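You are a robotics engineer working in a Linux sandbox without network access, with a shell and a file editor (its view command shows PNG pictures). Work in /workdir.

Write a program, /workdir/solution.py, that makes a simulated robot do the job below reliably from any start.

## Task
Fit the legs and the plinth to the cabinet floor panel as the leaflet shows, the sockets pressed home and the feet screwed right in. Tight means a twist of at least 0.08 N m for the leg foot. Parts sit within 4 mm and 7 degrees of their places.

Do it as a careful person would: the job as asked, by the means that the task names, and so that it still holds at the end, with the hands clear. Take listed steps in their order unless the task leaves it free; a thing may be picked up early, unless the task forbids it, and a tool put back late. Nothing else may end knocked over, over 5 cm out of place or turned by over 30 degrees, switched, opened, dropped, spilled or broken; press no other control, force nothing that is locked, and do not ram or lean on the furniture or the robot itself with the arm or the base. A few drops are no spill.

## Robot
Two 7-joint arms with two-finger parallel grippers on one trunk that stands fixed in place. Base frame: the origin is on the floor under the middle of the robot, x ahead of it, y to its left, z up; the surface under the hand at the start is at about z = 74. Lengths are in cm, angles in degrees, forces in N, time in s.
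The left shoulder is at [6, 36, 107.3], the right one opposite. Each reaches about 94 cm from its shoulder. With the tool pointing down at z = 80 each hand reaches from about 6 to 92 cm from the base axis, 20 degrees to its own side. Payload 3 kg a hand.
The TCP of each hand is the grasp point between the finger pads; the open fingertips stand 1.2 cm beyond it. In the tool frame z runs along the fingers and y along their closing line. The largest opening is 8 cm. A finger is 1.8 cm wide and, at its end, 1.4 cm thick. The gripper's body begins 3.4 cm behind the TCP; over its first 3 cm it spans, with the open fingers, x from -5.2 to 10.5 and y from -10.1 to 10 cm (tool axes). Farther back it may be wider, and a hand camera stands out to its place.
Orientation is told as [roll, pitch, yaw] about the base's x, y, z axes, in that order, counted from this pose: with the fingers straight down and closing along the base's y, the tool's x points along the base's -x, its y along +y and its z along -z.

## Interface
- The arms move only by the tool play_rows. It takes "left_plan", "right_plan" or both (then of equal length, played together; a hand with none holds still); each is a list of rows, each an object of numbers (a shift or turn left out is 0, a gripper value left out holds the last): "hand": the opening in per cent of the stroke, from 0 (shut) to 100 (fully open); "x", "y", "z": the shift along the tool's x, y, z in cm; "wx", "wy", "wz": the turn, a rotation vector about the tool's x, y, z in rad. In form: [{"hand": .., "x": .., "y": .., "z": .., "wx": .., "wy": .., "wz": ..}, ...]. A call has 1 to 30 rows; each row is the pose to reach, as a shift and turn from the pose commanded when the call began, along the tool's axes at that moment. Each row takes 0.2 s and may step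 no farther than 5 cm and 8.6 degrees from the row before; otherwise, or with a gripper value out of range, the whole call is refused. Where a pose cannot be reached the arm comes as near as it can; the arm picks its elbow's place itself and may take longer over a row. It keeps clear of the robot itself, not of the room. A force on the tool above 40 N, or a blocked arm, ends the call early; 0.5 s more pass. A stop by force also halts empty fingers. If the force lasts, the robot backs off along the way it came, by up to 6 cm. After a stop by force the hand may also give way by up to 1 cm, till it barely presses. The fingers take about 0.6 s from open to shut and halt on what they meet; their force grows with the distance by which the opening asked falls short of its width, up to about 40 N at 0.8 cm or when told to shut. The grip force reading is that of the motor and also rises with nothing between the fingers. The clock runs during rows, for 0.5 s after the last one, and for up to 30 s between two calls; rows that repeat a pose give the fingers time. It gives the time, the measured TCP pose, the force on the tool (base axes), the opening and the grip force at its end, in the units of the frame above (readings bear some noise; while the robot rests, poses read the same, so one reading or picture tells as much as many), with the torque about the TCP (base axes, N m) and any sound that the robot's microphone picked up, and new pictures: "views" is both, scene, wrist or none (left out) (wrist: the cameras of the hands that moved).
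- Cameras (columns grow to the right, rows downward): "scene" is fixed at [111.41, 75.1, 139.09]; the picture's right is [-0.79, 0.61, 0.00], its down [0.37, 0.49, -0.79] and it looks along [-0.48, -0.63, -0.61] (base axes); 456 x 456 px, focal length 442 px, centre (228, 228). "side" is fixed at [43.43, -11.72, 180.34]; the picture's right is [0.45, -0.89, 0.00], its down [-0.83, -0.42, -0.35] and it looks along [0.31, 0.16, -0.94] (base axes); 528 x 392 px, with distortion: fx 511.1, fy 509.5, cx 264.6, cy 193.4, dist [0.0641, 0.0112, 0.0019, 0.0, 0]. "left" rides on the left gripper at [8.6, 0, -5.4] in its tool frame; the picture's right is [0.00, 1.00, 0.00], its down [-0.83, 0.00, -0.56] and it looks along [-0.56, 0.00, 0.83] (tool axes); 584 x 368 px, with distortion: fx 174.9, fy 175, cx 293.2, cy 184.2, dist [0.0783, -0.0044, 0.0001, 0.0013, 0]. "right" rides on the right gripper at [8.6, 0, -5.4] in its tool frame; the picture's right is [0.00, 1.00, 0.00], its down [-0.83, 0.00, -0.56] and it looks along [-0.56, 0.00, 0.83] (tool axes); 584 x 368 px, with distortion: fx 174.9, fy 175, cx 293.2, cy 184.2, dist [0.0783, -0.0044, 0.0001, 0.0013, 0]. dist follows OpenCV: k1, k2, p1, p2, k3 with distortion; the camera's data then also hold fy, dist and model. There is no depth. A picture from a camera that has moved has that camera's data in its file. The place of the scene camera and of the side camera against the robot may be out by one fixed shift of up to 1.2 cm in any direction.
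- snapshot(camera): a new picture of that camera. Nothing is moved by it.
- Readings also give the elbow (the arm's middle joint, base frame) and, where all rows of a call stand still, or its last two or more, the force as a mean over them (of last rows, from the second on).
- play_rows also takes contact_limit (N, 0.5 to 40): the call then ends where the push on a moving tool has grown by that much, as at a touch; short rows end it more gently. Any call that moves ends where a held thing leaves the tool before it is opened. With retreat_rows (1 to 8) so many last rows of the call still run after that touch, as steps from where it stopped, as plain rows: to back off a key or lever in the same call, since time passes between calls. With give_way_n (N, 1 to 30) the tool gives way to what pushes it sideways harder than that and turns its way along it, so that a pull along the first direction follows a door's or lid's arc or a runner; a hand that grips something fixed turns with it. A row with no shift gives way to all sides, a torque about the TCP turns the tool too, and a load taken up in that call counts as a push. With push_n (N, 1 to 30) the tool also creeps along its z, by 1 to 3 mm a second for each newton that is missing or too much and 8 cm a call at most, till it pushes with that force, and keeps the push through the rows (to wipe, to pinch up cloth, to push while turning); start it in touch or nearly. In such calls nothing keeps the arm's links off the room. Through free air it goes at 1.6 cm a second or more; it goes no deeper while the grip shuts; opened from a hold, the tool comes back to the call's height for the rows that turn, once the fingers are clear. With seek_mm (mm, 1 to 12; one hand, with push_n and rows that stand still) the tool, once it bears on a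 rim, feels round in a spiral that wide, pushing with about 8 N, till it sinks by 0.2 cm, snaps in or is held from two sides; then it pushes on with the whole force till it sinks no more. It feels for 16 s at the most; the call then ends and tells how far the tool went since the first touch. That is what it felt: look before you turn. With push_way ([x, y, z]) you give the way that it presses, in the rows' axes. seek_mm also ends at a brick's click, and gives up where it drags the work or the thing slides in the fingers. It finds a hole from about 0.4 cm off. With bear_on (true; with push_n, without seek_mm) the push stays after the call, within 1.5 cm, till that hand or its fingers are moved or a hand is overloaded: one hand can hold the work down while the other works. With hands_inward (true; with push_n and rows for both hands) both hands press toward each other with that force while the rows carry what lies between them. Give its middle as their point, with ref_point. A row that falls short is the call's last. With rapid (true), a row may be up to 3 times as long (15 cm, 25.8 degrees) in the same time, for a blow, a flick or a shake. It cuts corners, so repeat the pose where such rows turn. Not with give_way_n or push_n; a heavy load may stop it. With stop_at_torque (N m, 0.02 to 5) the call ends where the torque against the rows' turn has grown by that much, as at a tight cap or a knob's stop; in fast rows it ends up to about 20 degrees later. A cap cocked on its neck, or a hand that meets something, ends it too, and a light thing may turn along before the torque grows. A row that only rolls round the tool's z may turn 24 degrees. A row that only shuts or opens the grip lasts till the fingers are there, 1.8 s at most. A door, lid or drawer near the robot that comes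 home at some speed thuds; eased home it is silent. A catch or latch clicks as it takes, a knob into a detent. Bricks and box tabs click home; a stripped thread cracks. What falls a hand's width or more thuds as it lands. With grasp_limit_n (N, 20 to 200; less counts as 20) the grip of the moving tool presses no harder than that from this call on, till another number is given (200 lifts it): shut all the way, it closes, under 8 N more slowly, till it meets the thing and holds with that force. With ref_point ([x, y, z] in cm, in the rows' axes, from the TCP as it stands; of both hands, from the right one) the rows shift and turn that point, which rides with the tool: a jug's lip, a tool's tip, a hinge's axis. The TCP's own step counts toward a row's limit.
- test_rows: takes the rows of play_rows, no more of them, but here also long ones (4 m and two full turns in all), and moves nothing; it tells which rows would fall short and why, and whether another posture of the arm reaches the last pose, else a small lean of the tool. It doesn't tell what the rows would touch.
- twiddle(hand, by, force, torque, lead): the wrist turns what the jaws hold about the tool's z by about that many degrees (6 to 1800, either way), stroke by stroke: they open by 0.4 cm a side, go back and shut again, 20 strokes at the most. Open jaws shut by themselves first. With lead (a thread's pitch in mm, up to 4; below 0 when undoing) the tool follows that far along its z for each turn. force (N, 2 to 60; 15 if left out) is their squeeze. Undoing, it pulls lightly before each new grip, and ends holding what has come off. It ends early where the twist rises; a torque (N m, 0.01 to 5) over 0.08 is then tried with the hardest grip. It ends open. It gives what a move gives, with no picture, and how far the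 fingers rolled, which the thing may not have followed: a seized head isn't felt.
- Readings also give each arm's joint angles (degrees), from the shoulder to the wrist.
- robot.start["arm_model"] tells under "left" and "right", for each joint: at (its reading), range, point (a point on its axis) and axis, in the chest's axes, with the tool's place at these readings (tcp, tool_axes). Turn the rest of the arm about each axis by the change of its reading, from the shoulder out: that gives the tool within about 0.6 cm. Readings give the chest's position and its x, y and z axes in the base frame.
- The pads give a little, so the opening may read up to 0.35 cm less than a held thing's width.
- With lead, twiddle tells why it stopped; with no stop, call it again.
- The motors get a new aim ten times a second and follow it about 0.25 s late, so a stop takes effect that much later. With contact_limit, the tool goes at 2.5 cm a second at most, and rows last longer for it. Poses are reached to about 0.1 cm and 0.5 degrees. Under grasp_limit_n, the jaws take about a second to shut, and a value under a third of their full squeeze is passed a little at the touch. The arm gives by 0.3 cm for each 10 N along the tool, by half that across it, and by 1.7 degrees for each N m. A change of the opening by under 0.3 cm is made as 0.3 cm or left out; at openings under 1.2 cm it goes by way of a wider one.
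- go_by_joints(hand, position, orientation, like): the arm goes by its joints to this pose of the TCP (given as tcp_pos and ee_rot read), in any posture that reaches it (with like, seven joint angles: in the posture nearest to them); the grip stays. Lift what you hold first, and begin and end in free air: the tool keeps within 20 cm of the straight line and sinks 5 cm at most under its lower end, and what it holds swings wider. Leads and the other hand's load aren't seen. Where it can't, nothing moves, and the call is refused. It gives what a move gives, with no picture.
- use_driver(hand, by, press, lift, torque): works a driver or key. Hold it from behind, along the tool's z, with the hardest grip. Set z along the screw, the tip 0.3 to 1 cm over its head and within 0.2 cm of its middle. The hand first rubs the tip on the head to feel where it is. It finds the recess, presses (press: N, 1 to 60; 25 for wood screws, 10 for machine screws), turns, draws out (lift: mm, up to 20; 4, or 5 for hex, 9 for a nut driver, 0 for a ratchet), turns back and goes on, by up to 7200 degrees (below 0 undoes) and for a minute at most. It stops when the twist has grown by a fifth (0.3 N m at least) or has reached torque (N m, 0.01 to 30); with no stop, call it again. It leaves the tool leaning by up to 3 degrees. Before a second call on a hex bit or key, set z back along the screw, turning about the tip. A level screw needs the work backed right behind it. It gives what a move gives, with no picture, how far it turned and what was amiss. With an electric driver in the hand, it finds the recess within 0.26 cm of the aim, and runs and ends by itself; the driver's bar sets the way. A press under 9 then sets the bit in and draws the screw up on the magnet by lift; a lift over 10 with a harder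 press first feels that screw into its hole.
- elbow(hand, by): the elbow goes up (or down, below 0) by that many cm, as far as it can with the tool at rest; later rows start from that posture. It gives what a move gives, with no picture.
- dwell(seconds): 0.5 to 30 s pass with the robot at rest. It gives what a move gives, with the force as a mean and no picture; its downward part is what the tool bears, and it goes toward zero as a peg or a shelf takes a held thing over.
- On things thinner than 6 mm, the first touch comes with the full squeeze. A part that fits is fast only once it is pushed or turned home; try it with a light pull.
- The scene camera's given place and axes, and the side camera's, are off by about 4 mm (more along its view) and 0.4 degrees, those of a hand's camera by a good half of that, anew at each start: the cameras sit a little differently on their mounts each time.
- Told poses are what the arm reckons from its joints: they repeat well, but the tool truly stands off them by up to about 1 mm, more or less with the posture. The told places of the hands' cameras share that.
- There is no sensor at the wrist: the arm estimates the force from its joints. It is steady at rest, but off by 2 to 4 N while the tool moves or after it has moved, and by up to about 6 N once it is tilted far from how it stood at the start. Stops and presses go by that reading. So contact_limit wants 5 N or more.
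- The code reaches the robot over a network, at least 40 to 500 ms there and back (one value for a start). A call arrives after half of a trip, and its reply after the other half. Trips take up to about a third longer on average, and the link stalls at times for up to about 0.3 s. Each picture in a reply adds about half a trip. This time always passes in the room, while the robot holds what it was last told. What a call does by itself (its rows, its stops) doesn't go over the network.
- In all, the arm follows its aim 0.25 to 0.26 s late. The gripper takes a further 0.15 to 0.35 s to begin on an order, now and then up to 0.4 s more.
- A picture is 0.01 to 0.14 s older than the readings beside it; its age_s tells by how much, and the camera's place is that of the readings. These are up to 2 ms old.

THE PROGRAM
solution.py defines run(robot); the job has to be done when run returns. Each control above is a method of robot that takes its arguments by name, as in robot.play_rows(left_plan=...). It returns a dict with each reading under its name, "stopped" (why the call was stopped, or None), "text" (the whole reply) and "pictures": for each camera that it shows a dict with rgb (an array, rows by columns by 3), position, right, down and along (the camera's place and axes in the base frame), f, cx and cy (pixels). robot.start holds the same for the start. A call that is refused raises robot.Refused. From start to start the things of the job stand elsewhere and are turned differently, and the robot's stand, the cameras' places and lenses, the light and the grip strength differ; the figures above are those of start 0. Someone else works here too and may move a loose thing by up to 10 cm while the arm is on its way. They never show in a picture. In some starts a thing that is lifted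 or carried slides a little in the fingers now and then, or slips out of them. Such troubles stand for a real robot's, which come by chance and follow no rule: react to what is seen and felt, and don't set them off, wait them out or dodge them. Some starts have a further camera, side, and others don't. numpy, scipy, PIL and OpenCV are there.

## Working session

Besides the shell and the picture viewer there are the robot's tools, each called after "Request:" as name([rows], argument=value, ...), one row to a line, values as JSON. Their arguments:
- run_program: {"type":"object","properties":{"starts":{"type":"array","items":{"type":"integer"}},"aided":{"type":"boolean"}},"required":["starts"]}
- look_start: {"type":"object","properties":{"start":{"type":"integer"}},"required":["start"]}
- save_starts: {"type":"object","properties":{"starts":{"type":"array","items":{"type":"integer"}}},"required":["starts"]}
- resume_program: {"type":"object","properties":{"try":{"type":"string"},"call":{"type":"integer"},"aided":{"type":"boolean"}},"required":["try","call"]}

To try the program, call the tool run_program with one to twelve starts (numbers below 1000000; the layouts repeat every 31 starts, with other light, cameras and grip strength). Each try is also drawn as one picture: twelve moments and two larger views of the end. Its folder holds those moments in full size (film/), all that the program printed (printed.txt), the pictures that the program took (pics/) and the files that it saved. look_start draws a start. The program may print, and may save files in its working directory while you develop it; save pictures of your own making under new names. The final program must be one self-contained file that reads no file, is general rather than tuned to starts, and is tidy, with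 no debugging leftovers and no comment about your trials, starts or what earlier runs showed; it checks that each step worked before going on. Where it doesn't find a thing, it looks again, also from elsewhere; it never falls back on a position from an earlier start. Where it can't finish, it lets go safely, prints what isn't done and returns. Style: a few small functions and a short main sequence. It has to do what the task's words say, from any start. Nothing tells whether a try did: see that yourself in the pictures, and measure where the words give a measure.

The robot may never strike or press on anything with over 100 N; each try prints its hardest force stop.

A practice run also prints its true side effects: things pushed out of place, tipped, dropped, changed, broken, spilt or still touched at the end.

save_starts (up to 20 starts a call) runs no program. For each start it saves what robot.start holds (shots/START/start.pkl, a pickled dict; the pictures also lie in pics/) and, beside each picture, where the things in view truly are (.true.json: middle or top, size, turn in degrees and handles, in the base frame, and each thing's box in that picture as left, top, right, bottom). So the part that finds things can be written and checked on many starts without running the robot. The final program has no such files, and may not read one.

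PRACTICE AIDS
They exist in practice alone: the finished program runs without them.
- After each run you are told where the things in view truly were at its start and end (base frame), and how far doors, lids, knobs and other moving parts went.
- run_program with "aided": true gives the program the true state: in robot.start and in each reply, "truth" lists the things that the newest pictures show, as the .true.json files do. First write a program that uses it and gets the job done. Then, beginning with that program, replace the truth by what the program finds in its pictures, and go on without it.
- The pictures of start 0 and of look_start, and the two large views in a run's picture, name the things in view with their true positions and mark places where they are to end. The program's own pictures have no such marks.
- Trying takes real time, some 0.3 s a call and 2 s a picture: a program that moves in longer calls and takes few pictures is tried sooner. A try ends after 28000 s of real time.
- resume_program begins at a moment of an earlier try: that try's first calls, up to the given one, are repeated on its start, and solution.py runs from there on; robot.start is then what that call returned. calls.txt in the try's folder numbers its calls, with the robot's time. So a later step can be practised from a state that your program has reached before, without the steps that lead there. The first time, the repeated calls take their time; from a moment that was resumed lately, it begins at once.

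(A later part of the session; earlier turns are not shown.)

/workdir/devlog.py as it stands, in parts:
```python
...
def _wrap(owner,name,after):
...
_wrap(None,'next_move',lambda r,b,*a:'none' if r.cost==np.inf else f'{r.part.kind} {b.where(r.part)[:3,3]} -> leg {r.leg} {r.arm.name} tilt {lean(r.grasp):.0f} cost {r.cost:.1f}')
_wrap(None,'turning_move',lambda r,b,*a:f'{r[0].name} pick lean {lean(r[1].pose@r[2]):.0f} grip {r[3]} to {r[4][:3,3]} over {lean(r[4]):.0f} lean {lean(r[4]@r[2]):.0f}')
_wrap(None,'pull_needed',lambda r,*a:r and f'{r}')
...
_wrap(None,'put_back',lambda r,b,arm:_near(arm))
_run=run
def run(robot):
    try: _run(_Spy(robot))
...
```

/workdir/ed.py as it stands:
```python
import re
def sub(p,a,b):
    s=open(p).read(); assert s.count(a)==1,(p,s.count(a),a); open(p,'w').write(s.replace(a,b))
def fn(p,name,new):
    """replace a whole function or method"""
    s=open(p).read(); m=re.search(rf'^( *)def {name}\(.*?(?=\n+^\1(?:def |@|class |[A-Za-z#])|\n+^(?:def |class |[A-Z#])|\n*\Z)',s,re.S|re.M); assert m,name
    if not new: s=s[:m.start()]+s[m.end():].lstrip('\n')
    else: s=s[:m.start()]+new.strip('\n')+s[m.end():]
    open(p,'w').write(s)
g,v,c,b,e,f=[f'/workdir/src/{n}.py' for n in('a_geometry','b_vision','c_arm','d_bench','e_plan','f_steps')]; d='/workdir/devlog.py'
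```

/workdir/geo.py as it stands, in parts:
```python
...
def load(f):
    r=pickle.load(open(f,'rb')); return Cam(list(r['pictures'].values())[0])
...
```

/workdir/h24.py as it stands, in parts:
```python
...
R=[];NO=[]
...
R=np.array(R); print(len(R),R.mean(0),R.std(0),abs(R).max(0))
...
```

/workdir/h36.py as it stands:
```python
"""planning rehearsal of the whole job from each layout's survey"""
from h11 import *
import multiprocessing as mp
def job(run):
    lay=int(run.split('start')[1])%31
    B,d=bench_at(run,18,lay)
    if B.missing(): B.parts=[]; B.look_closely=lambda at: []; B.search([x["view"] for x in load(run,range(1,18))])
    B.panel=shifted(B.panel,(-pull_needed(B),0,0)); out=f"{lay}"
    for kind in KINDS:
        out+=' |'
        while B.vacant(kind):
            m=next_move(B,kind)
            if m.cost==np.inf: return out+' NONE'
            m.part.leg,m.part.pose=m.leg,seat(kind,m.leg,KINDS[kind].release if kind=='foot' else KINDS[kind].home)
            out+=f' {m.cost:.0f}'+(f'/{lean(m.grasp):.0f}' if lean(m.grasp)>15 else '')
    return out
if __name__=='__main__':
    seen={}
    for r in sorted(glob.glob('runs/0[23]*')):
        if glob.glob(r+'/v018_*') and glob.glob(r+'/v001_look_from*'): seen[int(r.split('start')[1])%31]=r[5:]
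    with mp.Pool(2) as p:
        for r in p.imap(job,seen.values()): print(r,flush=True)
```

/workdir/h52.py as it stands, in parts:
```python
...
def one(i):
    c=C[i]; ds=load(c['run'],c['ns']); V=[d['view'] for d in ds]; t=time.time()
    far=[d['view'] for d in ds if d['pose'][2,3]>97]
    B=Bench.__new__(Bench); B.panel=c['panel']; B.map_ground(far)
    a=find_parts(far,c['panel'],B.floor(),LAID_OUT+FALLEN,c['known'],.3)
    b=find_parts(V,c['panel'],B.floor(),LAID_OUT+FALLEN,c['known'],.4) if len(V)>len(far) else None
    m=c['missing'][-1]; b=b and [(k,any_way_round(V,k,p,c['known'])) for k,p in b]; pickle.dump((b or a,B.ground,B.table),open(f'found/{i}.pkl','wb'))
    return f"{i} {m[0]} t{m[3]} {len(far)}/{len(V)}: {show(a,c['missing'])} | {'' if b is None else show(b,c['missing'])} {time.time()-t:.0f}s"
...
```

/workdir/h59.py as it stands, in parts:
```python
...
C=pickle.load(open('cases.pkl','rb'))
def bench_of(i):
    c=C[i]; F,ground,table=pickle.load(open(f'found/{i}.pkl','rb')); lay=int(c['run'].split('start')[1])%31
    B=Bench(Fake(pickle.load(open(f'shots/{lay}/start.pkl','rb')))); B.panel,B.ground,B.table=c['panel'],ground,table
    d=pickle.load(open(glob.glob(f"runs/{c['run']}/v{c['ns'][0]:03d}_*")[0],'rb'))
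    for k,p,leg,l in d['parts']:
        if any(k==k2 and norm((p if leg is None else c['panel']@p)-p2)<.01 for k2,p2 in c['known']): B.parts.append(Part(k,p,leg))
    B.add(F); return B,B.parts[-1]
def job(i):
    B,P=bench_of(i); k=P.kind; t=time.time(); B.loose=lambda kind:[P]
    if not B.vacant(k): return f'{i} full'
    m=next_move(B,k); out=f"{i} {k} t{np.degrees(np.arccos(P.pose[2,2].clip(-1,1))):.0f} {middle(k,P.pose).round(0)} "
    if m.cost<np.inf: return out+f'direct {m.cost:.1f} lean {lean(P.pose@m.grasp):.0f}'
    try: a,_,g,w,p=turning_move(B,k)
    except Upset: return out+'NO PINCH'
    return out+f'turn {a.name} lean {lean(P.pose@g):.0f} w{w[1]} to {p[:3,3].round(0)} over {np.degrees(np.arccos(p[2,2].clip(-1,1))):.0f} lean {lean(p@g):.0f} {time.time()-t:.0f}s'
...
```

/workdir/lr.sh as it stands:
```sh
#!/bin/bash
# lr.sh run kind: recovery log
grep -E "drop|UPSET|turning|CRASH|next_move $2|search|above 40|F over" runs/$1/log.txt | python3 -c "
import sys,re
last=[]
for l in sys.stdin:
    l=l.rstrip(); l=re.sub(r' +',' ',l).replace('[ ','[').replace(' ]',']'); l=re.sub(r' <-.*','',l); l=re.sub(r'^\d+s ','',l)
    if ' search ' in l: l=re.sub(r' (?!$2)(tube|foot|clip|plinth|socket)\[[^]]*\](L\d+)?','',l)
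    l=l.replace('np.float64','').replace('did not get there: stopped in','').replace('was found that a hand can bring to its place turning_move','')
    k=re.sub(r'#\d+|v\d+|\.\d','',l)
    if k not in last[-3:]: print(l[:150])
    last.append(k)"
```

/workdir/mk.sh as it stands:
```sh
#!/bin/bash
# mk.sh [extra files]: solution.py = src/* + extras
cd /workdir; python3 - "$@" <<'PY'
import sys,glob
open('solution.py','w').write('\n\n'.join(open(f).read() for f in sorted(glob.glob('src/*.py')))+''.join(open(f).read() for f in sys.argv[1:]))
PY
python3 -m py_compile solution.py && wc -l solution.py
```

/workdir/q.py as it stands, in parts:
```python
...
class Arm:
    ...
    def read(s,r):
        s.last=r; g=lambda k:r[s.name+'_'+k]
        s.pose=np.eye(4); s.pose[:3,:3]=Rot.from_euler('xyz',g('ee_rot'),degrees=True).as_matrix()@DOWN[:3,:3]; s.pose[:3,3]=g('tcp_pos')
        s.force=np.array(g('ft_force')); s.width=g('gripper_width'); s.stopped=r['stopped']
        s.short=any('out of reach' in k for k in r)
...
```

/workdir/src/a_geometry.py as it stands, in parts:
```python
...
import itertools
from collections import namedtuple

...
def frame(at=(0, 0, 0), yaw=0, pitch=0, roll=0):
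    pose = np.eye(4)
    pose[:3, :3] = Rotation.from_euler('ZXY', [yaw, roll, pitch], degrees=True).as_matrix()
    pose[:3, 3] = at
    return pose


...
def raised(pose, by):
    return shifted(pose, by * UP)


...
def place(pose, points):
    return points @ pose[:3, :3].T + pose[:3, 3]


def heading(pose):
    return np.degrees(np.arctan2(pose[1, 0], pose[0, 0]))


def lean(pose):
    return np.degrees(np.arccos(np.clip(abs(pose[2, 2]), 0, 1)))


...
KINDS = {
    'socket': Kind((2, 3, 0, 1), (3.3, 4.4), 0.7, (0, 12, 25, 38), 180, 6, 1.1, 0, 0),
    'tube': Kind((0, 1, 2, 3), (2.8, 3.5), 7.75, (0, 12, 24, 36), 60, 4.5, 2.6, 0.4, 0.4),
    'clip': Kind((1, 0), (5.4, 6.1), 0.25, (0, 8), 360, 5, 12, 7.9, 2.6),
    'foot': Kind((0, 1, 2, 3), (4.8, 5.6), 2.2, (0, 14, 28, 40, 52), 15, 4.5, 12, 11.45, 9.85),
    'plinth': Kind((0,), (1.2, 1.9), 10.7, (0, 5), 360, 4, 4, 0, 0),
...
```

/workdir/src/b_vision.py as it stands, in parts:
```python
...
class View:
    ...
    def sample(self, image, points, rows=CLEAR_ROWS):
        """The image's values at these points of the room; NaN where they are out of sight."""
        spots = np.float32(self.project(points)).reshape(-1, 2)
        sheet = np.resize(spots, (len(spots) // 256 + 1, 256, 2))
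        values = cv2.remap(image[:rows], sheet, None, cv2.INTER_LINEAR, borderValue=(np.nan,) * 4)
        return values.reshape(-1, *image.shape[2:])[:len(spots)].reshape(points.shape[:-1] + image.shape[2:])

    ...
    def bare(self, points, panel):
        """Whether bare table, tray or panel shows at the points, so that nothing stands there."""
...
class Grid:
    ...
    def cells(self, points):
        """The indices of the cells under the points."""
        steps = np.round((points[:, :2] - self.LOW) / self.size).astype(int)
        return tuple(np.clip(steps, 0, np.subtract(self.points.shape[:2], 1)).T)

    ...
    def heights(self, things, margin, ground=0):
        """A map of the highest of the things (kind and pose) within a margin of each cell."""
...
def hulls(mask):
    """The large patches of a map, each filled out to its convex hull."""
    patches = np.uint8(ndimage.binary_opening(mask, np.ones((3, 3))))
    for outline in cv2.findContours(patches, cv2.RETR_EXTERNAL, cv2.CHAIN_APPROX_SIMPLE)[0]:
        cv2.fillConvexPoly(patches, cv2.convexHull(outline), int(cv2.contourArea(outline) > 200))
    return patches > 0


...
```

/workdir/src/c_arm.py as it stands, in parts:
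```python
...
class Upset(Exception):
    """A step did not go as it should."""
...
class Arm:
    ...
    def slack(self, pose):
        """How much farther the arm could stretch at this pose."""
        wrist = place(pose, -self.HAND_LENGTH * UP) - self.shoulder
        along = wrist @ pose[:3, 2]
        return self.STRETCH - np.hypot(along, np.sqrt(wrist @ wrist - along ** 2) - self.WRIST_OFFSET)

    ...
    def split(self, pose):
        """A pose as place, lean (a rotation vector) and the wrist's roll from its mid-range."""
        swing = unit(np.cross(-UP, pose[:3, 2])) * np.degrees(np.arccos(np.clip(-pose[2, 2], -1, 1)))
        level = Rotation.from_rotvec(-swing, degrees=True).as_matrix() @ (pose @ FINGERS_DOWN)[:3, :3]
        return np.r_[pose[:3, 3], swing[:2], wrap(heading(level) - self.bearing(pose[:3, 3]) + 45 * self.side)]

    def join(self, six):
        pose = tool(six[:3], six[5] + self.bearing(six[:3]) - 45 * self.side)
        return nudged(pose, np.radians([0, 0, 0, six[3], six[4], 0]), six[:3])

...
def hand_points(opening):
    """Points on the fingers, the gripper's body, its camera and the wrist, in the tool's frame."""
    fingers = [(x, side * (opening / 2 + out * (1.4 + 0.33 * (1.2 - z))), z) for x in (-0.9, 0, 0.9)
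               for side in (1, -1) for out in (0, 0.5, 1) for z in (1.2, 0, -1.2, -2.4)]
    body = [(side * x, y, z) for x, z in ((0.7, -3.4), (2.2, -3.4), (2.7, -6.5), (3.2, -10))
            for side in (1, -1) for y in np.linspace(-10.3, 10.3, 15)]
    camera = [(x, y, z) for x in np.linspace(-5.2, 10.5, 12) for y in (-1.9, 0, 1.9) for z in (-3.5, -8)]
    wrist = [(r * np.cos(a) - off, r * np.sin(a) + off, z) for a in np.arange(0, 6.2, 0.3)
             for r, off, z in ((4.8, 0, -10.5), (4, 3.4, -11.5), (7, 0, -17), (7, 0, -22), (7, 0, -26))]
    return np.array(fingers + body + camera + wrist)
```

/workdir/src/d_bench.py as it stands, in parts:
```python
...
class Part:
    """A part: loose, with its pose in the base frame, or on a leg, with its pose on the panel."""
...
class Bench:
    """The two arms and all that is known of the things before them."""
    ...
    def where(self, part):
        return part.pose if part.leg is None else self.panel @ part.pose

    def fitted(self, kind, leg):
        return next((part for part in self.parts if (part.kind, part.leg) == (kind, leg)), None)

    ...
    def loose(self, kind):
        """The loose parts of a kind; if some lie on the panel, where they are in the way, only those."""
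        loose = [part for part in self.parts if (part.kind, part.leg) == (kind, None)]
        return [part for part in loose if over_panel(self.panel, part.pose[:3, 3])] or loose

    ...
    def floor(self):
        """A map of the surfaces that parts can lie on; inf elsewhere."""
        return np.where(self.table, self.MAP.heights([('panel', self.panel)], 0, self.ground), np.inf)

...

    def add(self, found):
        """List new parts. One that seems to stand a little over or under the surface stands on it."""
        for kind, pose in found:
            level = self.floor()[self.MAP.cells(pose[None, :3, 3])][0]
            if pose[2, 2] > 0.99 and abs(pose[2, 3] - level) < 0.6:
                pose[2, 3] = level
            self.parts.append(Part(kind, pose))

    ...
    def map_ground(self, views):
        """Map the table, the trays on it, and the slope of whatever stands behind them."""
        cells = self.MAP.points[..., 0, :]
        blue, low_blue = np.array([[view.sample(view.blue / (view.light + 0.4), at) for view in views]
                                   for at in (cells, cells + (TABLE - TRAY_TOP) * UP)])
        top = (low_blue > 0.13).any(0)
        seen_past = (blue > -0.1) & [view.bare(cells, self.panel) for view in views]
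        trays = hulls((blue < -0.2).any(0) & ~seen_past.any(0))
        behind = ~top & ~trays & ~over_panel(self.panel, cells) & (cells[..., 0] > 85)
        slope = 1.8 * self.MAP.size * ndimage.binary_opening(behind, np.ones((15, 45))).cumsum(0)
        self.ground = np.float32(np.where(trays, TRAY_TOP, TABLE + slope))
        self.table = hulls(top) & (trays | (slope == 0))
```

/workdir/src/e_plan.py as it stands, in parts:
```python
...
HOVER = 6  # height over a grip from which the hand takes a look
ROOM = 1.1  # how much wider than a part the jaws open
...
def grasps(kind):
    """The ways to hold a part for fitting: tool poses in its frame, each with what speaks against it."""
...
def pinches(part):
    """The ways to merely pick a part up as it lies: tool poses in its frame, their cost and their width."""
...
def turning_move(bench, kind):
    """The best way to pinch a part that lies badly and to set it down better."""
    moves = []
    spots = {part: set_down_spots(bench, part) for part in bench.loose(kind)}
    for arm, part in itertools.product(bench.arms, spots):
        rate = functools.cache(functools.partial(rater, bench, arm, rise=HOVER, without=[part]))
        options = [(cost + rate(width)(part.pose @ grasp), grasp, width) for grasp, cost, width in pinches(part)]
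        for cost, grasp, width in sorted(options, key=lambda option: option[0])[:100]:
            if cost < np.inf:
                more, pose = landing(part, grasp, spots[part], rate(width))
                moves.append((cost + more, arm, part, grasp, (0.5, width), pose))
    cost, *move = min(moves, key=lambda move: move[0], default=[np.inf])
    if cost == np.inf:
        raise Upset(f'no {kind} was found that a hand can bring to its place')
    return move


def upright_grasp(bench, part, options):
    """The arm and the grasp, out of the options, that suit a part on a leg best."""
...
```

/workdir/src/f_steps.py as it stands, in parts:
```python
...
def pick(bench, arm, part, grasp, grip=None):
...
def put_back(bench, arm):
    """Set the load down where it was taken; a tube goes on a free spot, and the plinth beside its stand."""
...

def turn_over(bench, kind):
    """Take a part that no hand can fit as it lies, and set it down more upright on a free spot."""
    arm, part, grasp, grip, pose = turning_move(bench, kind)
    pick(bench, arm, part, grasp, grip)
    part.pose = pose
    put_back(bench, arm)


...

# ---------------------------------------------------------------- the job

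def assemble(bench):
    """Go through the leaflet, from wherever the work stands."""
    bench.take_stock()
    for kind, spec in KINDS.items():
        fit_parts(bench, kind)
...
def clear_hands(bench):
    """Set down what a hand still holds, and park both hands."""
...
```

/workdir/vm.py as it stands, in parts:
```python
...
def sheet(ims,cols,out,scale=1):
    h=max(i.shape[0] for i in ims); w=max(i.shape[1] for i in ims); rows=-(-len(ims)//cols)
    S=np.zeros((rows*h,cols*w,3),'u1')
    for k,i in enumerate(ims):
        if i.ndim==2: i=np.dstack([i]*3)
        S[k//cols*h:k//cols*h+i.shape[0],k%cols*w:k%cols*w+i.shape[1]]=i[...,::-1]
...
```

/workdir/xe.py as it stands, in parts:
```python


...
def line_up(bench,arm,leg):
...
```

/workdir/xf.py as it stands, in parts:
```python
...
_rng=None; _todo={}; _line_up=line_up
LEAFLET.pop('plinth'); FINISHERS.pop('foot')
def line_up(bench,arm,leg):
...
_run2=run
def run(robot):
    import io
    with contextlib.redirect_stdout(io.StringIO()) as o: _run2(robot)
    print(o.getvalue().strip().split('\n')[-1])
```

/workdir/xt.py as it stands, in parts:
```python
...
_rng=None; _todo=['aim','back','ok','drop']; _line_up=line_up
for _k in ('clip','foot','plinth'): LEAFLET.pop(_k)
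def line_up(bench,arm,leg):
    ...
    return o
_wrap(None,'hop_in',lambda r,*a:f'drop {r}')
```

View /workdir/o.png

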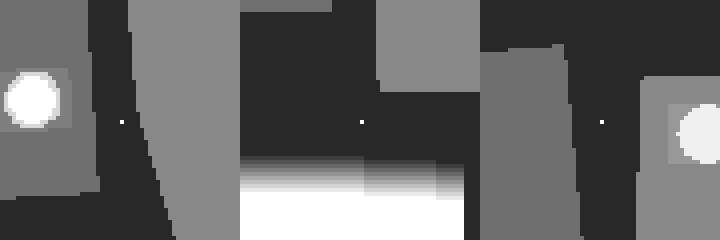

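```bash
cd /workdir; python3 - <<'E'
from ed import *
sub(c,"""    camera = [(x, y, z) for x in np.linspace(-5.2, 10.5, 12) for y in (-1.9, 0, 1.9) for z in (-3.5, -8)]
""","""    profile = (-5.2, -8.5), (-5.2, -4), (-3.7, -4), (4, -7), (5.5, -6.3), (7, -4.8), (8.9, -3.5), (10.5, -5.6), (9, -7.5)
    camera = [(x, y, z) for x, z in profile for y in (-1.8, 0, 1.8)]
""")
E
cat > h60.py <<'E'
from h59 import *
from collections import Counter
for i in map(int,sys.argv[1:]):
    B,P=bench_of(i); H=B.heights(.3,P); R=[]
    for arm in B.arms:
        for g,cst,w in pinches(P):
            pose=P.pose@g; pts=hand_points(w+ROOM); q=place(pose,pts); cl=q[:,2]-H[B.MAP.cells(q)]; j=cl.argmin()
            sl=min(arm.slack(pose),arm.slack(raised(pose,HOVER))); roll=arm.split(pose)[5]
            R.append((min(cl[j]-.05,0)+min(sl-.1,0)+min(161-abs(roll),0)/10,arm.name,cl[j],pts[j],sl,roll,lean(pose),w,cst,H[B.MAP.cells(q)][j]))
    R.sort(key=lambda r:-r[0]); print(i,P.kind,len(R),sum(r[0]==0 for r in R))
    for r in R[:3]: print(f'   {r[1]} clear {r[2]:.1f} at {r[3]} vs {r[9]:.1f} slack {r[4]:.1f} roll {r[5]:.0f} lean {r[6]:.0f} w{r[7]} cost {r[8]:.1f}')
E
OMP_NUM_THREADS=1 python3 h60.py 23 28 35 42 43; python3 - <<'E'
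from h59 import *
ims=[]
for i in (35,41,43):
    c=C[i]; views=[d['view'] for d in load(c['run'],c['ns'][:10])]; cells=Bench.MAP.points[...,0,:]
    blue=np.array([v.sample(v.blue/(v.light+.4),cells) for v in views]); past=((blue>-.1)&[v.bare(cells,c['panel']) for v in views]).any(0)
    n=(blue<-.2).sum(0); m=(n>0)&~past
    ims.append(np.dstack([m*255,hulls(m)*120+(m&(n>2))*130,past*120]).astype('u1')[20:180,60:380])
sheet(ims,3,'o.png',1.2)
E
```

```text
23 tube 320 0
   right clear -1.2 at [ 2.7   4.41 -6.5 ] vs 86.0 slack -0.5 roll -50 lean 10 w3.5 cost 4.0
   right clear -1.2 at [-2.7  -5.89 -6.5 ] vs 86.0 slack -0.5 roll 130 lean 10 w3.5 cost 4.0
   right clear -1.7 at [ 2.7   4.41 -6.5 ] vs 86.0 slack -0.6 roll -50 lean 10 w3.5 cost 2.0
28 tube 364 0
   right clear -9.3 at [-2.2  -1.47 -3.4 ] vs 86.0 slack -0.2 roll -173 lean 50 w4.5 cost 4.7
   right clear -8.0 at [-3.7 -1.8 -4. ] vs 86.0 slack -1.6 roll -173 lean 30 w4.5 cost 4.7
   right clear -9.0 at [-3.7  0.  -4. ] vs 86.0 slack -0.7 roll -173 lean 40 w4.5 cost 4.7
35 clip 2376 0
   left clear -0.1 at [-0.9 -3.8  1.2] vs 75.8 slack 9.1 roll -27 lean 20 w6.5 cost 12.7
   left clear -0.2 at [ 0.9 -3.8  0. ] vs 76.4 slack 8.0 roll -37 lean 20 w6.5 cost 10.2
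   left clear -0.3 at [-5.2 -1.8 -4. ] vs 76.4 slack 9.5 roll 152 lean 40 w6.5 cost 12.7
42 clip 2376 0
   left clear -2.8 at [ 5.5 -1.8 -6.3] vs 87.8 slack 2.8 roll 1 lean 10 w6.0 cost 8.7
   left clear -2.8 at [ 5.5 -1.8 -6.3] vs 87.8 slack 2.4 roll 11 lean 10 w6.0 cost 6.2
   left clear -2.8 at [ 5.5  0.  -6.3] vs 87.8 slack 2.1 roll 21 lean 10 w6.0 cost 4.4
43 clip 2376 7
   left clear 0.3 at [ 0.9 -4.7  1.2] vs 75.1 slack 2.8 roll -157 lean 30 w5.5 cost 14.3
   left clear 0.1 at [ 0.9 -4.7  1.2] vs 75.1 slack 0.9 roll -157 lean 20 w5.5 cost 14.3
   left clear 0.4 at [-5.2 -1.8 -4. ] vs 76.4 slack 3.2 roll -147 lean 30 w6.0 cost 13.0
```

View /workdir/o.png

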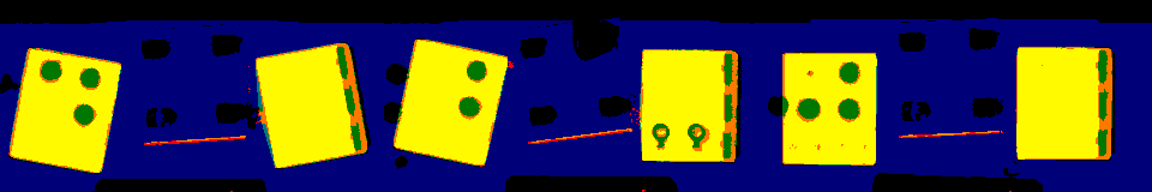

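```bash
cd /workdir; python3 - <<'E'
from ed import *
sub(b,"hulls((blue < -0.2).any(0) & ~seen_past.any(0))","hulls(((blue < -0.2).sum(0) > 2) & ~seen_past.any(0))")
sub(e,'''    """The best way to pinch a part that lies badly and to set it down better."""''','''    """The best way to pinch a part that lies badly and to set it down better, if there is one."""''')
sub(e,"""    if cost == np.inf:
        raise Upset(f'no {kind} was found that a hand can bring to its place')
    return move
""","""    return move if cost < np.inf else None
""")
fn(f,'turn_over','''
def take_tube_away(bench, kind):
    """Lift a bare tube off its leg if a fallen part lies so near it that no hand gets past."""
    bare = [leg for leg in range(4) if not bench.fitted('clip', leg) and not bench.fitted('foot', leg)]
    gaps = [(norm((bench.where(tube) - part.pose)[:2, 3]), tube) for part in bench.loose(kind)
            for tube in bench.parts if tube.kind == 'tube' and tube.leg in bare]
    gap, tube = min(gaps, key=lambda pair: pair[0], default=(np.inf, None))
    if gap < 12:
        arm, grasp = upright_grasp(bench, tube, [grasp for grasp, _ in grasps('tube')])
        pick(bench, arm, tube, grasp)
        put_back(bench, arm)


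def turn_over(bench, kind):
    """Take a part that no hand can fit as it lies, and set it down more upright on a free spot."""
    move = turning_move(bench, kind)
    if not move:
        take_tube_away(bench, kind)
        move = turning_move(bench, kind)
    if not move:
        raise Upset(f'no {kind} was found that a hand can bring to its place')
    arm, part, grasp, grip, pose = move
    pick(bench, arm, part, grasp, grip)
    part.pose = pose
    put_back(bench, arm)
''')
fn(f,'run','''
def run(robot):
    bench, troubles = Bench(robot), Counter()
    while max(troubles.values(), default=0) < PATIENCE:
        try:
            assemble(bench)
            break
        except Stuck as trouble:
            print(f'Stopping: {trouble}.')
            break
        except (Upset, ValueError, robot.Refused) as trouble:
            print(f'Trouble: {trouble}.')
            troubles[bench.undone()] += 1
            for arm in bench.arms:
                arm.mishaps.append(arm.goal)
        finally:
            clear_hands(bench)
    print(f'Not done: {bench.undone()}.' if bench.undone() else 'The legs and the plinth are fitted.')
''')
sub(f,"""# ---------------------------------------------------------------- the job

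""","""# ---------------------------------------------------------------- the job

PATIENCE = 8  # how often one stage of the work may go wrong


""")
sub(g,"from collections import namedtuple","from collections import Counter, namedtuple")
sub(b,"""    def add(self, found):""",'''    def undone(self):
        """What is left to do, in words."""
        done = Counter(part.kind for part in self.parts if part.done)
        return ', '.join(f'{left} x {kind}' for kind, spec in KINDS.items() if (left := len(spec.legs) - done[kind]))

    def add(self, found):''')
sub(d,"lambda r,b,*a:f'{r[0].name} pick","lambda r,b,*a:'none' if not r else f'{r[0].name} pick")
for x in ('xe.py','xt.py','xf.py'):
    s=open(x).read().replace("LEAFLET.pop(_k)","_skip.add(_k)").replace("LEAFLET.pop('plinth')","_skip.add('plinth')").replace("_wrap(None,'hop_in',lambda r,*a:f'drop {r}')\n",""); open(x,'w').write(s)
sub(d,"_run=run\n","""_skip=set(); _fit_parts=fit_parts
class _End(Stuck): pass
def fit_parts(bench,kind):
    if kind in _skip: raise _End('test over')
    _fit_parts(bench,kind)
_run=run
""")
s=open('h59.py').read().replace("""    try: a,_,g,w,p=turning_move(B,k)
    except Upset: return out+'NO PINCH'""","""    r=turning_move(B,k)
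    if not r: return out+'NO PINCH'
    a,_,g,w,p=r"""); open('h59.py','w').write(s)
E
grep -nE "above 40|F is|F over|F rose|40 N" runs/032_start379/log.txt | cut -c1-220 | head; grep -E "stopped|row [0-9]" runs/032_start379/log.txt | grep -v "dF" | cut -c1-200 | head -5; OMP_NUM_THREADS=1 python3 h52.py 35 2>/dev/null;  OMP_NUM_THREADS=1 python3 h59.py 35 43
```

```text
263s #142     press {'push_n': 30, 'give_way_n': 3} [74.87, -0.0, 77.91] F [-1.0, -0.1, 2.2] w 4.08 row 5 (left hand): F passed its limit at 4 {'heard': 'snap'}
375s #212     press {'push_n': 6, 'stop_at_torque': 0.15} [74.92, 0.05, 86.89] F [0.6, -0.7, -0.9] w 3.19 row 3 (right hand): the torque grew by the 
449s #262     press {'push_n': 6, 'stop_at_torque': 0.15} [57.71, 0.1, 86.29] F [-0.1, -1.1, 0.4] w 3.16 row 7 (right hand): the torque grew by the 
1060s #475     go {} [70.49, 37.16, 83.76] F [0.7, -0.3, -2.2] w 0.0 row 6 (left hand): the held thing left the 
1060s #475 UPSET the left hand did not get there: stopped in row 6 (left hand): the held thing left the tool must_go <- travel
0 good of 1
35 clip t0 10/14: ok e0.3 z-0.1 t1 | BAD clip[78. 26. 75.] e0.7 z0.5 t10 45s
35 clip t10 [78. 26. 75.] turn left lean 20 w6.5 to [70. 38. 78.] over 21 lean 0 0s
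43 clip t0 [90. 24. 75.] turn left lean 20 w6.0 to [69. 35. 77.] over 20 lean 0 1s
```

```bash
cd /workdir; python3 - <<'E'
from ed import *
fn(b,'add','''
    def add(self, found):
        """List new parts. One that seems to stand nearly upright, a little off the surface, stands on it."""
        for kind, pose in found:
            level = self.floor()[self.MAP.cells(pose[None, :3, 3])][0]
            flat = pose[2, 2] > 0.975 and abs(pose[2, 3] - level) < 0.7
            self.parts.append(Part(kind, frame((*pose[:2, 3], level), heading(pose)) if flat else pose))
''')
E
OMP_NUM_THREADS=1 timeout 500 python3 h36.py | paste -d';' - - | cut -c1-200; ./mk.sh devlog.py xf.py
```

```text
10 | 0 0 2 3 | 2 0 0 0 1 | 1 2 | 2 1 2 4/28 | 1;12 | 0 0 2 3 | 2 0 0 0 1 | 1 2 | 0 0 0 5/28 | 0
13 | 0 0 2 3 | 2 0 1 1 1 | 1 2 | 0 1 1 0 | 1;14 | 0 0 2 3 | 2 0 1 1 1 | 1 2 | 0 0 0 1 | 0
16 | 0 0 2 3 | 2 0 1 0 1 | 1 2 | 0 1 0 4/28 | 1;17 | 0 0 2 3 | 2 0 1 1 1 | 1 3 | 1 0 0 1 | 0
19 | 0 0 2 2 | 2 0 0 1 1 | 1 2 | 0 0 0 4/28 | 1;2 | 0 0 2 3 | 2 0 1 1 1 | 1 2 | 1 1 0 4/28 | 0
3 | 0 0 2 3 | 2 0 1 0 1 | 1 2 | 0 1 0 1 | 1;5 | 0 0 2 3 | 2 0 1 1 2 | 1 2 | 0 1 1 0 | 0
7 | 0 0 2 3 | 2 0 0 0 0 | 1 2 | 0 0 0 4/28 | 0;9 | 0 0 2 2 | 2 0 0 1 1 | 1 2 | 0 0 0 1 | 1
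0 | 0 0 2 3 | 2 0 1 1 1 | 1 3 | 1 1 0 4/28 | 1;1 | 0 0 2 3 | 3 0 1 2 3/24 | 1 2 | 0 1 0 4/28 | 1
4 | 0 0 2 3 | 2 0 0 0 1 | 1 3 | 2 0 0 1 5/28 | 1;11 | 0 0 2 3 | 2 0 0 1 1 | 1 3 | 1 0 0 1 | 1
15 | 0 0 2 3 | 2 0 0 0 1 | 1 3 | 0 0 0 1 | 1;6 | 0 0 2 3 | 2 0 1 0 1 | 1 3 | 0 1 1 1 | 1
8 | 0 0 2 2 | 2 0 1 1 1 | 1 2 | 1 0 0 4/28 | 0;18 | 0 0 2 3 | 2 0 0 0 1 | 1 3 | 0 0 0 1 | 0
20 | 0 0 2 3 | 2 0 1 1 1 | 1 3 | 0 1 0 1 | 0;21 | 0 0 2 2 | 2 0 0 0 0 | 1 2 | 0 0 0 0 | 1
22 | 0 0 2 3 | 2 0 1 0 1 | 1 2 | 1 1 0 0 | 0;23 | 0 0 2 3 | 2 0 0 0 1 | 1 3 | 0 0 0 4/28 | 1
24 | 0 0 2 3 | 2 0 1 1 1 | 1 2 | 0 1 1 1 | 0;25 | 0 0 2 3 | 3 0 2 3/24 3/24 | 1 2 | 0 1 1 0 | 0
26 | 0 0 2 3 | 2 0 3 0 3 3/24 | 1 2 | 0 0 1 0 | 0;27 | 0 0 2 3 | 2 0 1 1 1 | 1 3 | 0 0 0 0 | 0
28 | 0 0 2 3 | 2 0 0 0 1 | 1 3 | 0 0 0 4/28 | 1;29 | 0 0 2 3 | 2 0 1 1 2 | 1 2 | 0 1 1 1 | 0
30 | 0 0 2 3 | 2 0 0 0 1 | 0 3 | 0 0 0 1 | 0;
1670 solution.py
```

Request:
run_program(starts=[372,375,378,379,383,392], aided=true)

```text
start 372: the program ran to its end; ended at 1530 s after 768 calls; force stops 1, the hardest at 40 N; side effects: none; picture: runs/034_start372/film.png
truly, at the start (base frame, cm): cabinet floor panel middle [69.9, 10.8, 74.9], turned -86.0 degrees; leg tube middle [86.5, -13.9, 80.2], turned -100.0 degrees; leg tube middle [85.4, -19.8, 80.2], turned -100.0 degrees; leg tube middle [84.3, -25.7, 80.2], turned -100.0 degrees; leg tube middle [83.2, -31.6, 80.2], turned -100.0 degrees; plinth clip middle [81.3, 44.1, 77.1], turned -80.0 degrees; plinth clip middle [82.9, 35.3, 77.1], turned -80.0 degrees; plinth middle [72.7, 49.7, 83.6], turned 10.0 degrees; leg socket middle [64.7, 41.1, 77.1], turned -80.0 degrees; leg foot middle [67.5, -14.5, 76.1], turned -100.0 degrees; leg socket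 middle [66.3, 32.2, 77.1], turned -80.0 degrees; leg foot middle [68.9, -35.0, 75.8], turned -85.0 degrees; leg socket middle [72.5, 42.5, 77.1], turned -80.0 degrees; leg foot middle [76.4, -16.1, 76.1], turned -100.0 degrees; leg socket middle [74.2, 33.7, 77.1], turned -80.0 degrees; leg foot middle [65.7, -24.3, 76.1], turned -123.0 degrees
truly, at the end (base frame, cm): cabinet floor panel middle [68.9, 10.7, 74.9], turned -87.0 degrees; leg tube middle [59.6, 1.4, 82.0], turned -87.0 degrees; leg tube middle [58.7, 19.0, 82.0], turned -87.0 degrees; leg tube middle [75.9, 19.9, 82.0], turned -87.0 degrees; leg tube middle [76.8, 2.3, 82.0], turned -87.0 degrees; plinth clip middle [76.7, 20.0, 79.1], turned -87.0 degrees; plinth clip middle [77.7, 2.4, 79.1], turned -87.0 degrees; plinth middle [72.7, 49.7, 83.6], turned 10.0 degrees; leg socket middle [75.9, 19.9, 76.6], turned -87.0 degrees; leg foot middle [75.9, 19.9, 89.0], turned -67.0 degrees; leg socket middle [59.6, 1.4, 76.6], turned -87.0 degrees; leg foot middle [58.7, 19.0, 89.0], turned 150.0 degrees; leg socket middle [76.8, 2.3, 76.5], turned 93.0 degrees; leg foot middle [88.7, -8.9, 75.8], turned 158.0 degrees; leg socket middle [58.7, 19.0, 76.5], turned -87.0 degrees; leg foot middle [76.8, 2.3, 89.0], turned -136.0 degrees
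Not done: 1 x foot, 1 x plinth.

start 375: the program ran to its end; ended at 1010 s after 559 calls; force stops 0; side effects: none; picture: runs/034_start375/film.png
truly, at the start (base frame, cm): cabinet floor panel middle [73.6, 11.0, 74.9], turned -90.0 degrees; leg tube middle [83.0, -11.5, 80.2], turned -90.0 degrees; leg tube middle [83.0, -17.5, 80.2], turned -90.0 degrees; leg tube middle [83.0, -23.5, 80.2], turned -90.0 degrees; leg tube middle [83.0, -29.5, 80.2], turned -90.0 degrees; plinth clip middle [82.1, 39.9, 77.1], turned -94.0 degrees; plinth clip middle [81.5, 30.9, 77.1], turned -94.0 degrees; plinth middle [75.3, 47.5, 83.6], turned -4.0 degrees; leg socket middle [65.3, 41.1, 77.1], turned -94.0 degrees; leg foot middle [64.5, -15.5, 76.1], turned -90.0 degrees; leg socket middle [64.6, 32.2, 77.1], turned -94.0 degrees; leg foot middle [64.5, -25.5, 76.1], turned -90.0 degrees; leg socket middle [73.3, 40.6, 77.1], turned -94.0 degrees; leg foot middle [73.5, -15.5, 76.1], turned -90.0 degrees; leg socket middle [72.6, 31.6, 77.1], turned -94.0 degrees; leg foot middle [75.4, -34.6, 75.8], turned 160.0 degrees
truly, at the end (base frame, cm): cabinet floor panel middle [68.7, 11.6, 74.9], turned -90.0 degrees; leg tube middle [59.0, 2.7, 82.0], turned -90.0 degrees; leg tube middle [58.9, 20.4, 82.0], turned -90.0 degrees; leg tube middle [76.1, 20.5, 82.0], turned -150.0 degrees; leg tube middle [76.2, 2.9, 82.0], turned -89.0 degrees; plinth clip middle [77.0, 20.4, 79.1], turned -90.0 degrees; plinth clip middle [77.1, 2.9, 79.1], turned -90.0 degrees; plinth middle [75.3, 47.5, 83.6], turned -4.0 degrees; leg socket middle [76.1, 20.4, 76.6], turned -90.0 degrees; leg foot middle [76.1, 20.5, 89.0], turned -59.0 degrees;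 leg socket middle [58.9, 20.4, 76.6], turned -90.0 degrees; leg foot middle [76.2, 2.9, 89.0], turned -89.0 degrees; leg socket middle [76.2, 2.9, 76.6], turned 90.0 degrees; leg foot middle [59.0, 2.8, 89.0], turned -93.0 degrees; leg socket middle [59.0, 2.7, 76.6], turned -90.0 degrees; leg foot middle [58.9, 20.4, 89.0], turned 129.0 degrees
Not done: 1 x plinth.

start 378: the program ran to its end; ended at 1331 s after 667 calls; force stops 1, the hardest at 40 N; side effects: none; picture: runs/034_start378/film.png
truly, at the start (base frame, cm): cabinet floor panel middle [74.1, 9.7, 74.9], turned -85.0 degrees; leg tube middle [84.7, -13.8, 80.2], turned -102.0 degrees; leg tube middle [88.4, -32.8, 79.8], turned -127.0 degrees; leg tube middle [82.2, -25.5, 80.2], turned -102.0 degrees; leg tube middle [80.9, -31.4, 80.2], turned -102.0 degrees; plinth clip middle [81.8, 41.0, 77.1], turned -91.0 degrees; plinth clip middle [81.7, 32.0, 77.1], turned -91.0 degrees; plinth middle [74.6, 48.2, 83.6], turned -1.0 degrees; leg socket middle [65.0, 41.3, 77.1], turned -91.0 degrees; leg foot middle [65.7, -13.8, 76.1], turned -102.0 degrees; leg socket middle [64.8, 32.3, 77.1], turned -91.0 degrees; leg foot middle [75.9, -35.0, 75.8], turned 70.0 degrees; leg socket middle [73.0, 41.2, 77.1], turned -91.0 degrees; leg foot middle [74.5, -15.7, 76.1], turned -102.0 degrees; leg socket middle [72.8, 32.2, 77.1], turned -91.0 degrees; leg foot middle [66.3, -33.9, 75.7], turned 137.0 degrees
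truly, at the end (base frame, cm): cabinet floor panel middle [68.6, 10.0, 74.9], turned -84.0 degrees; leg tube middle [77.1, 2.0, 82.0], turned -84.0 degrees; leg tube middle [60.0, 0.1, 82.0], turned -144.0 degrees; leg tube middle [75.2, 19.5, 82.0], turned -84.0 degrees; leg tube middle [58.0, 17.6, 82.0], turned -24.0 degrees; plinth clip middle [80.8, 25.8, 75.7], turned -68.0 degrees; plinth clip middle [77.9, 2.1, 79.1], turned -82.0 degrees; plinth middle [74.6, 48.2, 83.6], turned -1.0 degrees; leg socket middle [75.1, 19.5, 76.5], turned -84.0 degrees; leg foot middle [75.2, 19.5, 89.0], turned -43.0 degrees; leg socket middle [60.0, 0.1, 76.6], turned -84.0 degrees; leg foot middle [60.0, 0.1, 89.0], turned 31.0 degrees; leg socket middle [77.1, 2.0, 76.5], turned 96.0 degrees; leg foot middle [77.1, 2.0, 89.0], turned -98.0 degrees; leg socket middle [58.0, 17.6, 76.5], turned -84.0 degrees; leg foot middle [58.1, 17.6, 89.0], turned 124.0 degrees
Not done: 1 x plinth.

start 379: the program ran to its end; ended at 2257 s after 1089 calls; force stops 2, the hardest at 40 N; side effects: none; picture: runs/034_start379/film.png
truly, at the start (base frame, cm): cabinet floor panel middle [72.0, 8.6, 74.9], turned -91.0 degrees; leg tube middle [81.3, -10.2, 80.2], turned -81.0 degrees; leg tube middle [82.2, -16.1, 80.2], turned -81.0 degrees; leg tube middle [83.2, -22.0, 80.2], turned -81.0 degrees; leg tube middle [84.2, -28.0, 80.2], turned -81.0 degrees; plinth clip middle [82.4, 39.8, 77.1], turned -96.0 degrees; plinth clip middle [81.5, 30.8, 77.1], turned -96.0 degrees; plinth middle [75.8, 47.6, 83.6], turned -6.0 degrees; leg socket middle [65.6, 41.5, 77.1], turned -96.0 degrees; leg foot middle [63.6, -17.1, 76.1], turned -81.0 degrees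; leg socket middle [64.7, 32.5, 77.1], turned -96.0 degrees; leg foot middle [65.3, -27.0, 76.1], turned -81.0 degrees; leg socket middle [73.6, 40.7, 77.1], turned -96.0 degrees; leg foot middle [72.5, -15.7, 76.1], turned -81.0 degrees; leg socket middle [72.7, 31.7, 77.1], turned -96.0 degrees; leg foot middle [72.9, -35.6, 75.8], turned -2.0 degrees
truly, at the end (base frame, cm): cabinet floor panel middle [66.4, 9.4, 74.9], turned -90.0 degrees; leg tube middle [63.3, -42.7, 79.8], turned 154.0 degrees; leg tube middle [65.9, 26.1, 75.6], turned 84.0 degrees; leg tube middle [74.0, 18.1, 82.0], turned -32.0 degrees; leg tube middle [73.8, 0.5, 82.0], turned -92.0 degrees; plinth clip middle [82.4, 39.8, 77.1], turned -96.0 degrees; plinth clip middle [81.5, 30.8, 77.1], turned -96.0 degrees; plinth middle [75.8, 47.6, 83.6], turned -6.0 degrees; leg socket middle [74.0, 18.1, 76.5], turned -90.0 degrees; leg foot middle [63.6, -17.1, 76.1], turned -81.0 degrees; leg socket middle [56.6, 0.7, 76.5], turned -90.0 degrees; leg foot middle [65.3, -27.0, 76.1], turned -81.0 degrees; leg socket middle [73.8, 0.5, 76.5], turned 90.0 degrees; leg foot middle [72.5, -15.7, 76.1], turned -81.0 degrees; leg socket middle [56.8, 18.3, 76.5], turned -90.0 degrees; leg foot middle [72.9, -35.6, 75.8], turned -2.0 degrees
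Not done: 2 x tube, 2 x clip, 4 x foot, 1 x plinth.

start 383: the program ran to its end; ended at 1198 s after 632 calls; force stops 0; side effects: none; picture: runs/034_start383/film.png
truly, at the start (base frame, cm): cabinet floor panel middle [73.4, 7.1, 74.9], turned -89.0 degrees; leg tube middle [84.7, -12.8, 80.2], turned -90.0 degrees; leg tube middle [84.7, -18.8, 80.2], turned -90.0 degrees; leg tube middle [84.6, -24.8, 80.2], turned -90.0 degrees; leg tube middle [84.6, -30.8, 80.2], turned -90.0 degrees; plinth clip middle [81.3, 38.8, 77.1], turned -90.0 degrees; plinth clip middle [81.2, 29.8, 77.1], turned -90.0 degrees; plinth middle [73.9, 46.0, 83.6], turned 0.0 degrees; leg socket middle [64.4, 38.9, 77.1], turned -90.0 degrees; leg foot middle [66.2, -16.6, 76.1], turned -90.0 degrees; leg socket middle [64.4, 29.9, 77.1], turned -90.0 degrees; leg foot middle [74.3, -34.6, 75.8], turned 35.0 degrees; leg socket middle [72.4, 38.9, 77.1], turned -90.0 degrees; leg foot middle [75.2, -16.7, 76.1], turned -90.0 degrees; leg socket middle [72.4, 29.9, 77.1], turned -90.0 degrees; leg foot middle [75.1, -26.7, 76.1], turned -90.0 degrees
truly, at the end (base frame, cm): cabinet floor panel middle [67.5, 7.8, 74.9], turned -87.0 degrees; leg tube middle [58.3, -1.5, 82.0], turned -87.0 degrees; leg tube middle [57.4, 16.1, 82.0], turned -87.0 degrees; leg tube middle [75.4, -0.7, 82.0], turned -87.0 degrees; leg tube middle [74.6, 16.8, 82.0], turned -147.0 degrees; plinth clip middle [75.5, 16.9, 79.1], turned -87.0 degrees; plinth clip middle [76.2, -0.7, 79.1], turned -92.0 degrees; plinth middle [73.9, 46.0, 83.6], turned 0.0 degrees; leg socket middle [74.6, 16.9, 76.6], turned -87.0 degrees; leg foot middle [74.6, 16.8, 89.0], turned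 -59.0 degrees; leg socket middle [58.2, -1.5, 76.6], turned -87.0 degrees; leg foot middle [58.4, -1.5, 89.0], turned -36.0 degrees; leg socket middle [75.4, -0.7, 76.5], turned 93.0 degrees; leg foot middle [75.4, -0.7, 89.0], turned -102.0 degrees; leg socket middle [57.4, 16.1, 76.5], turned -87.0 degrees; leg foot middle [57.4, 16.1, 89.0], turned -85.0 degrees
Not done: 1 x plinth.

start 392: the program ran to its end; ended at 2199 s after 1066 calls; force stops 0; side effects: ul foot1 on the floor; picture: runs/034_start392/film.png
truly, at the start (base frame, cm): cabinet floor panel middle [72.5, 10.4, 74.9], turned -84.0 degrees; leg tube middle [83.2, -11.4, 80.2], turned -89.0 degrees; leg tube middle [83.4, -17.4, 80.2], turned -89.0 degrees; leg tube middle [83.5, -23.4, 80.2], turned -89.0 degrees; leg tube middle [83.6, -29.4, 80.2], turned -89.0 degrees; plinth clip middle [81.9, 43.0, 77.1], turned -87.0 degrees; plinth clip middle [82.4, 34.0, 77.1], turned -87.0 degrees; plinth middle [74.2, 49.7, 83.6], turned 3.0 degrees; leg socket middle [65.1, 42.2, 77.1], turned -87.0 degrees; leg foot middle [64.8, -15.8, 76.1], turned -89.0 degrees; leg socket middle [65.5, 33.2, 77.1], turned -87.0 degrees; leg foot middle [75.2, -34.3, 75.8], turned -155.0 degrees; leg socket middle [73.1, 42.6, 77.1], turned -87.0 degrees; leg foot middle [73.8, -15.6, 76.1], turned -89.0 degrees; leg socket middle [73.5, 33.6, 77.1], turned -87.0 degrees; leg foot middle [74.0, -25.6, 76.1], turned -89.0 degrees
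truly, at the end (base frame, cm): cabinet floor panel middle [68.6, 10.7, 74.9], turned -83.0 degrees; leg tube middle [60.1, 0.7, 82.0], turned -83.0 degrees; leg tube middle [57.9, 18.2, 82.0], turned -83.0 degrees; leg tube middle [74.9, 20.4, 82.0], turned -83.0 degrees; leg tube middle [77.2, 2.9, 82.0], turned -83.0 degrees; plinth clip middle [75.8, 20.5, 79.1], turned -83.0 degrees; plinth clip middle [78.0, 3.0, 79.1], turned -84.0 degrees; plinth middle [74.3, 49.7, 83.6], turned 3.0 degrees; leg socket middle [74.9, 20.4, 76.6], turned -83.0 degrees; leg foot middle [74.9, 20.4, 89.0], turned -51.0 degrees; leg socket middle [60.1, 0.7, 76.5], turned -83.0 degrees; leg foot middle [-14.6, -28.3, 1.7], turned -81.0 degrees; leg socket middle [77.1, 2.9, 76.6], turned 97.0 degrees; leg foot middle [77.2, 2.9, 89.0], turned -81.0 degrees; leg socket middle [57.9, 18.2, 76.6], turned -83.0 degrees; leg foot middle [57.9, 18.2, 89.0], turned -82.0 degrees
Not done: 1 x foot, 1 x plinth.
```

```bash
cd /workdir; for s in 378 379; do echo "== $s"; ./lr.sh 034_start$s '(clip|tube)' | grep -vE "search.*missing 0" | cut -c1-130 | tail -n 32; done
```

```text
== 378
#139 next_move tube [82.21 -25.59 74.38] -> leg 2 right tilt 0 cost 2.0
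#169 next_move tube [57.99 17.58 76.21] -> leg 0 left tilt 0 cost 0.0
#197 next_move tube [84.7 -13.82 74.38] -> leg 1 right tilt 12 cost 0.7
#229 next_move tube [80.97 -31.45 74.] -> leg 2 right tilt 0 cost 0.0
#255 next_move tube [88.42 -32.88 74.] -> leg 3 right tilt 12 cost 0.7
#284 next_move clip [80.78 32.08 76.4] -> leg 1 left tilt 8 cost 0.8
#304 next_move clip [80.89 41.11 76.4] -> leg 0 left tilt 8 cost 3.1
#313 drop clip 4 8 [79.39 32.49 93.17]
#317 UPSET a clip has slipped out of the jaws line_up
#363 next_move clip [77.53 29.26 76.4] -> leg 0 left tilt 0 cost 0.5
#390 UPSET a clip does not sit in its place put_on
#432 drop foot 8 11 [72.68 11.24 95.69]
#436 UPSET a foot has slipped out of the jaws line_up
#540 UPSET a foot did not go into its place put_on
== 379
#367 next_move tube [73.89 0.55 76.2] -> leg 0 left tilt 0 cost 0.0
#389 next_move tube [84.2 -27.98 74.] -> leg 1 right tilt 0 cost 0.0
#420 next_move tube [81.27 -10.18 74.38] -> leg 2 right tilt 0 cost 0.6
#443 turning_move none
#455 turning_move right pick lean 0 grip (0.5, (3.5)) to [63.3 -42.7 73.95] over 0 lean 0
#470 UPSET a tube lay badly and had to be turned over fit_parts
#512 next_move tube [63.34 -42.72 74.] -> leg 2 right tilt 0 cost 0.1
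#535 turning_move none
#547 turning_move right pick lean 0 grip (0.5, (3.5)) to [63.3 -42.7 73.95] over 0 lean 0
#562 UPSET a tube lay badly and had to be turned over fit_parts
#604 next_move tube [63.27 -42.68 74.] -> leg 2 right tilt 0 cost 0.2
#627 turning_move none
#639 turning_move right pick lean 0 grip (0.5, (3.5)) to [63.3 -42.7 73.95] over 0 lean 0
#654 UPSET a tube lay badly and had to be turned over fit_parts
#696 next_move tube [63.33 -42.51 74.] -> leg 2 right tilt 0 cost 0.3
#708 UPSET the right hand  row 18 (right hand): the held thing left the tool must_go
#751 next_move tube [60.14 15.03 75.8] -> leg 2 left tilt 0 cost 0.0
#774 turning_move none
#789 turning_move right pick lean 0 grip (0.5, (3.5)) to [63.3 -42.7 73.95] over 0 lean 0
#804 UPSET a tube lay badly and had to be turned over fit_parts
#846 next_move tube [63.28 -42.71 74.] -> leg 2 right tilt 0 cost 0.3
#869 turning_move none
#881 turning_move right pick lean 0 grip (0.5, (3.5)) to [63.3 -42.7 73.95] over 0 lean 0
#896 UPSET a tube lay badly and had to be turned over fit_parts
#938 next_move tube [63.37 -42.81 74.] -> leg 2 right tilt 0 cost 0.5
#965 turning_move none
#978 turning_move right pick lean 0 grip (0.5, (3.5)) to [63.3 -42.7 73.95] over 0 lean 0
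#993 UPSET a tube lay badly and had to be turned over fit_parts
#1035 next_move tube [63.35 -42.69 74.] -> leg 2 right tilt 0 cost 0.6
#1058 turning_move none
#1070 turning_move right pick lean 0 grip (0.5, (3.5)) to [63.3 -42.7 73.95] over 0 lean 0
#1085 UPSET a tube lay badly and had to be turned over fit_parts
```

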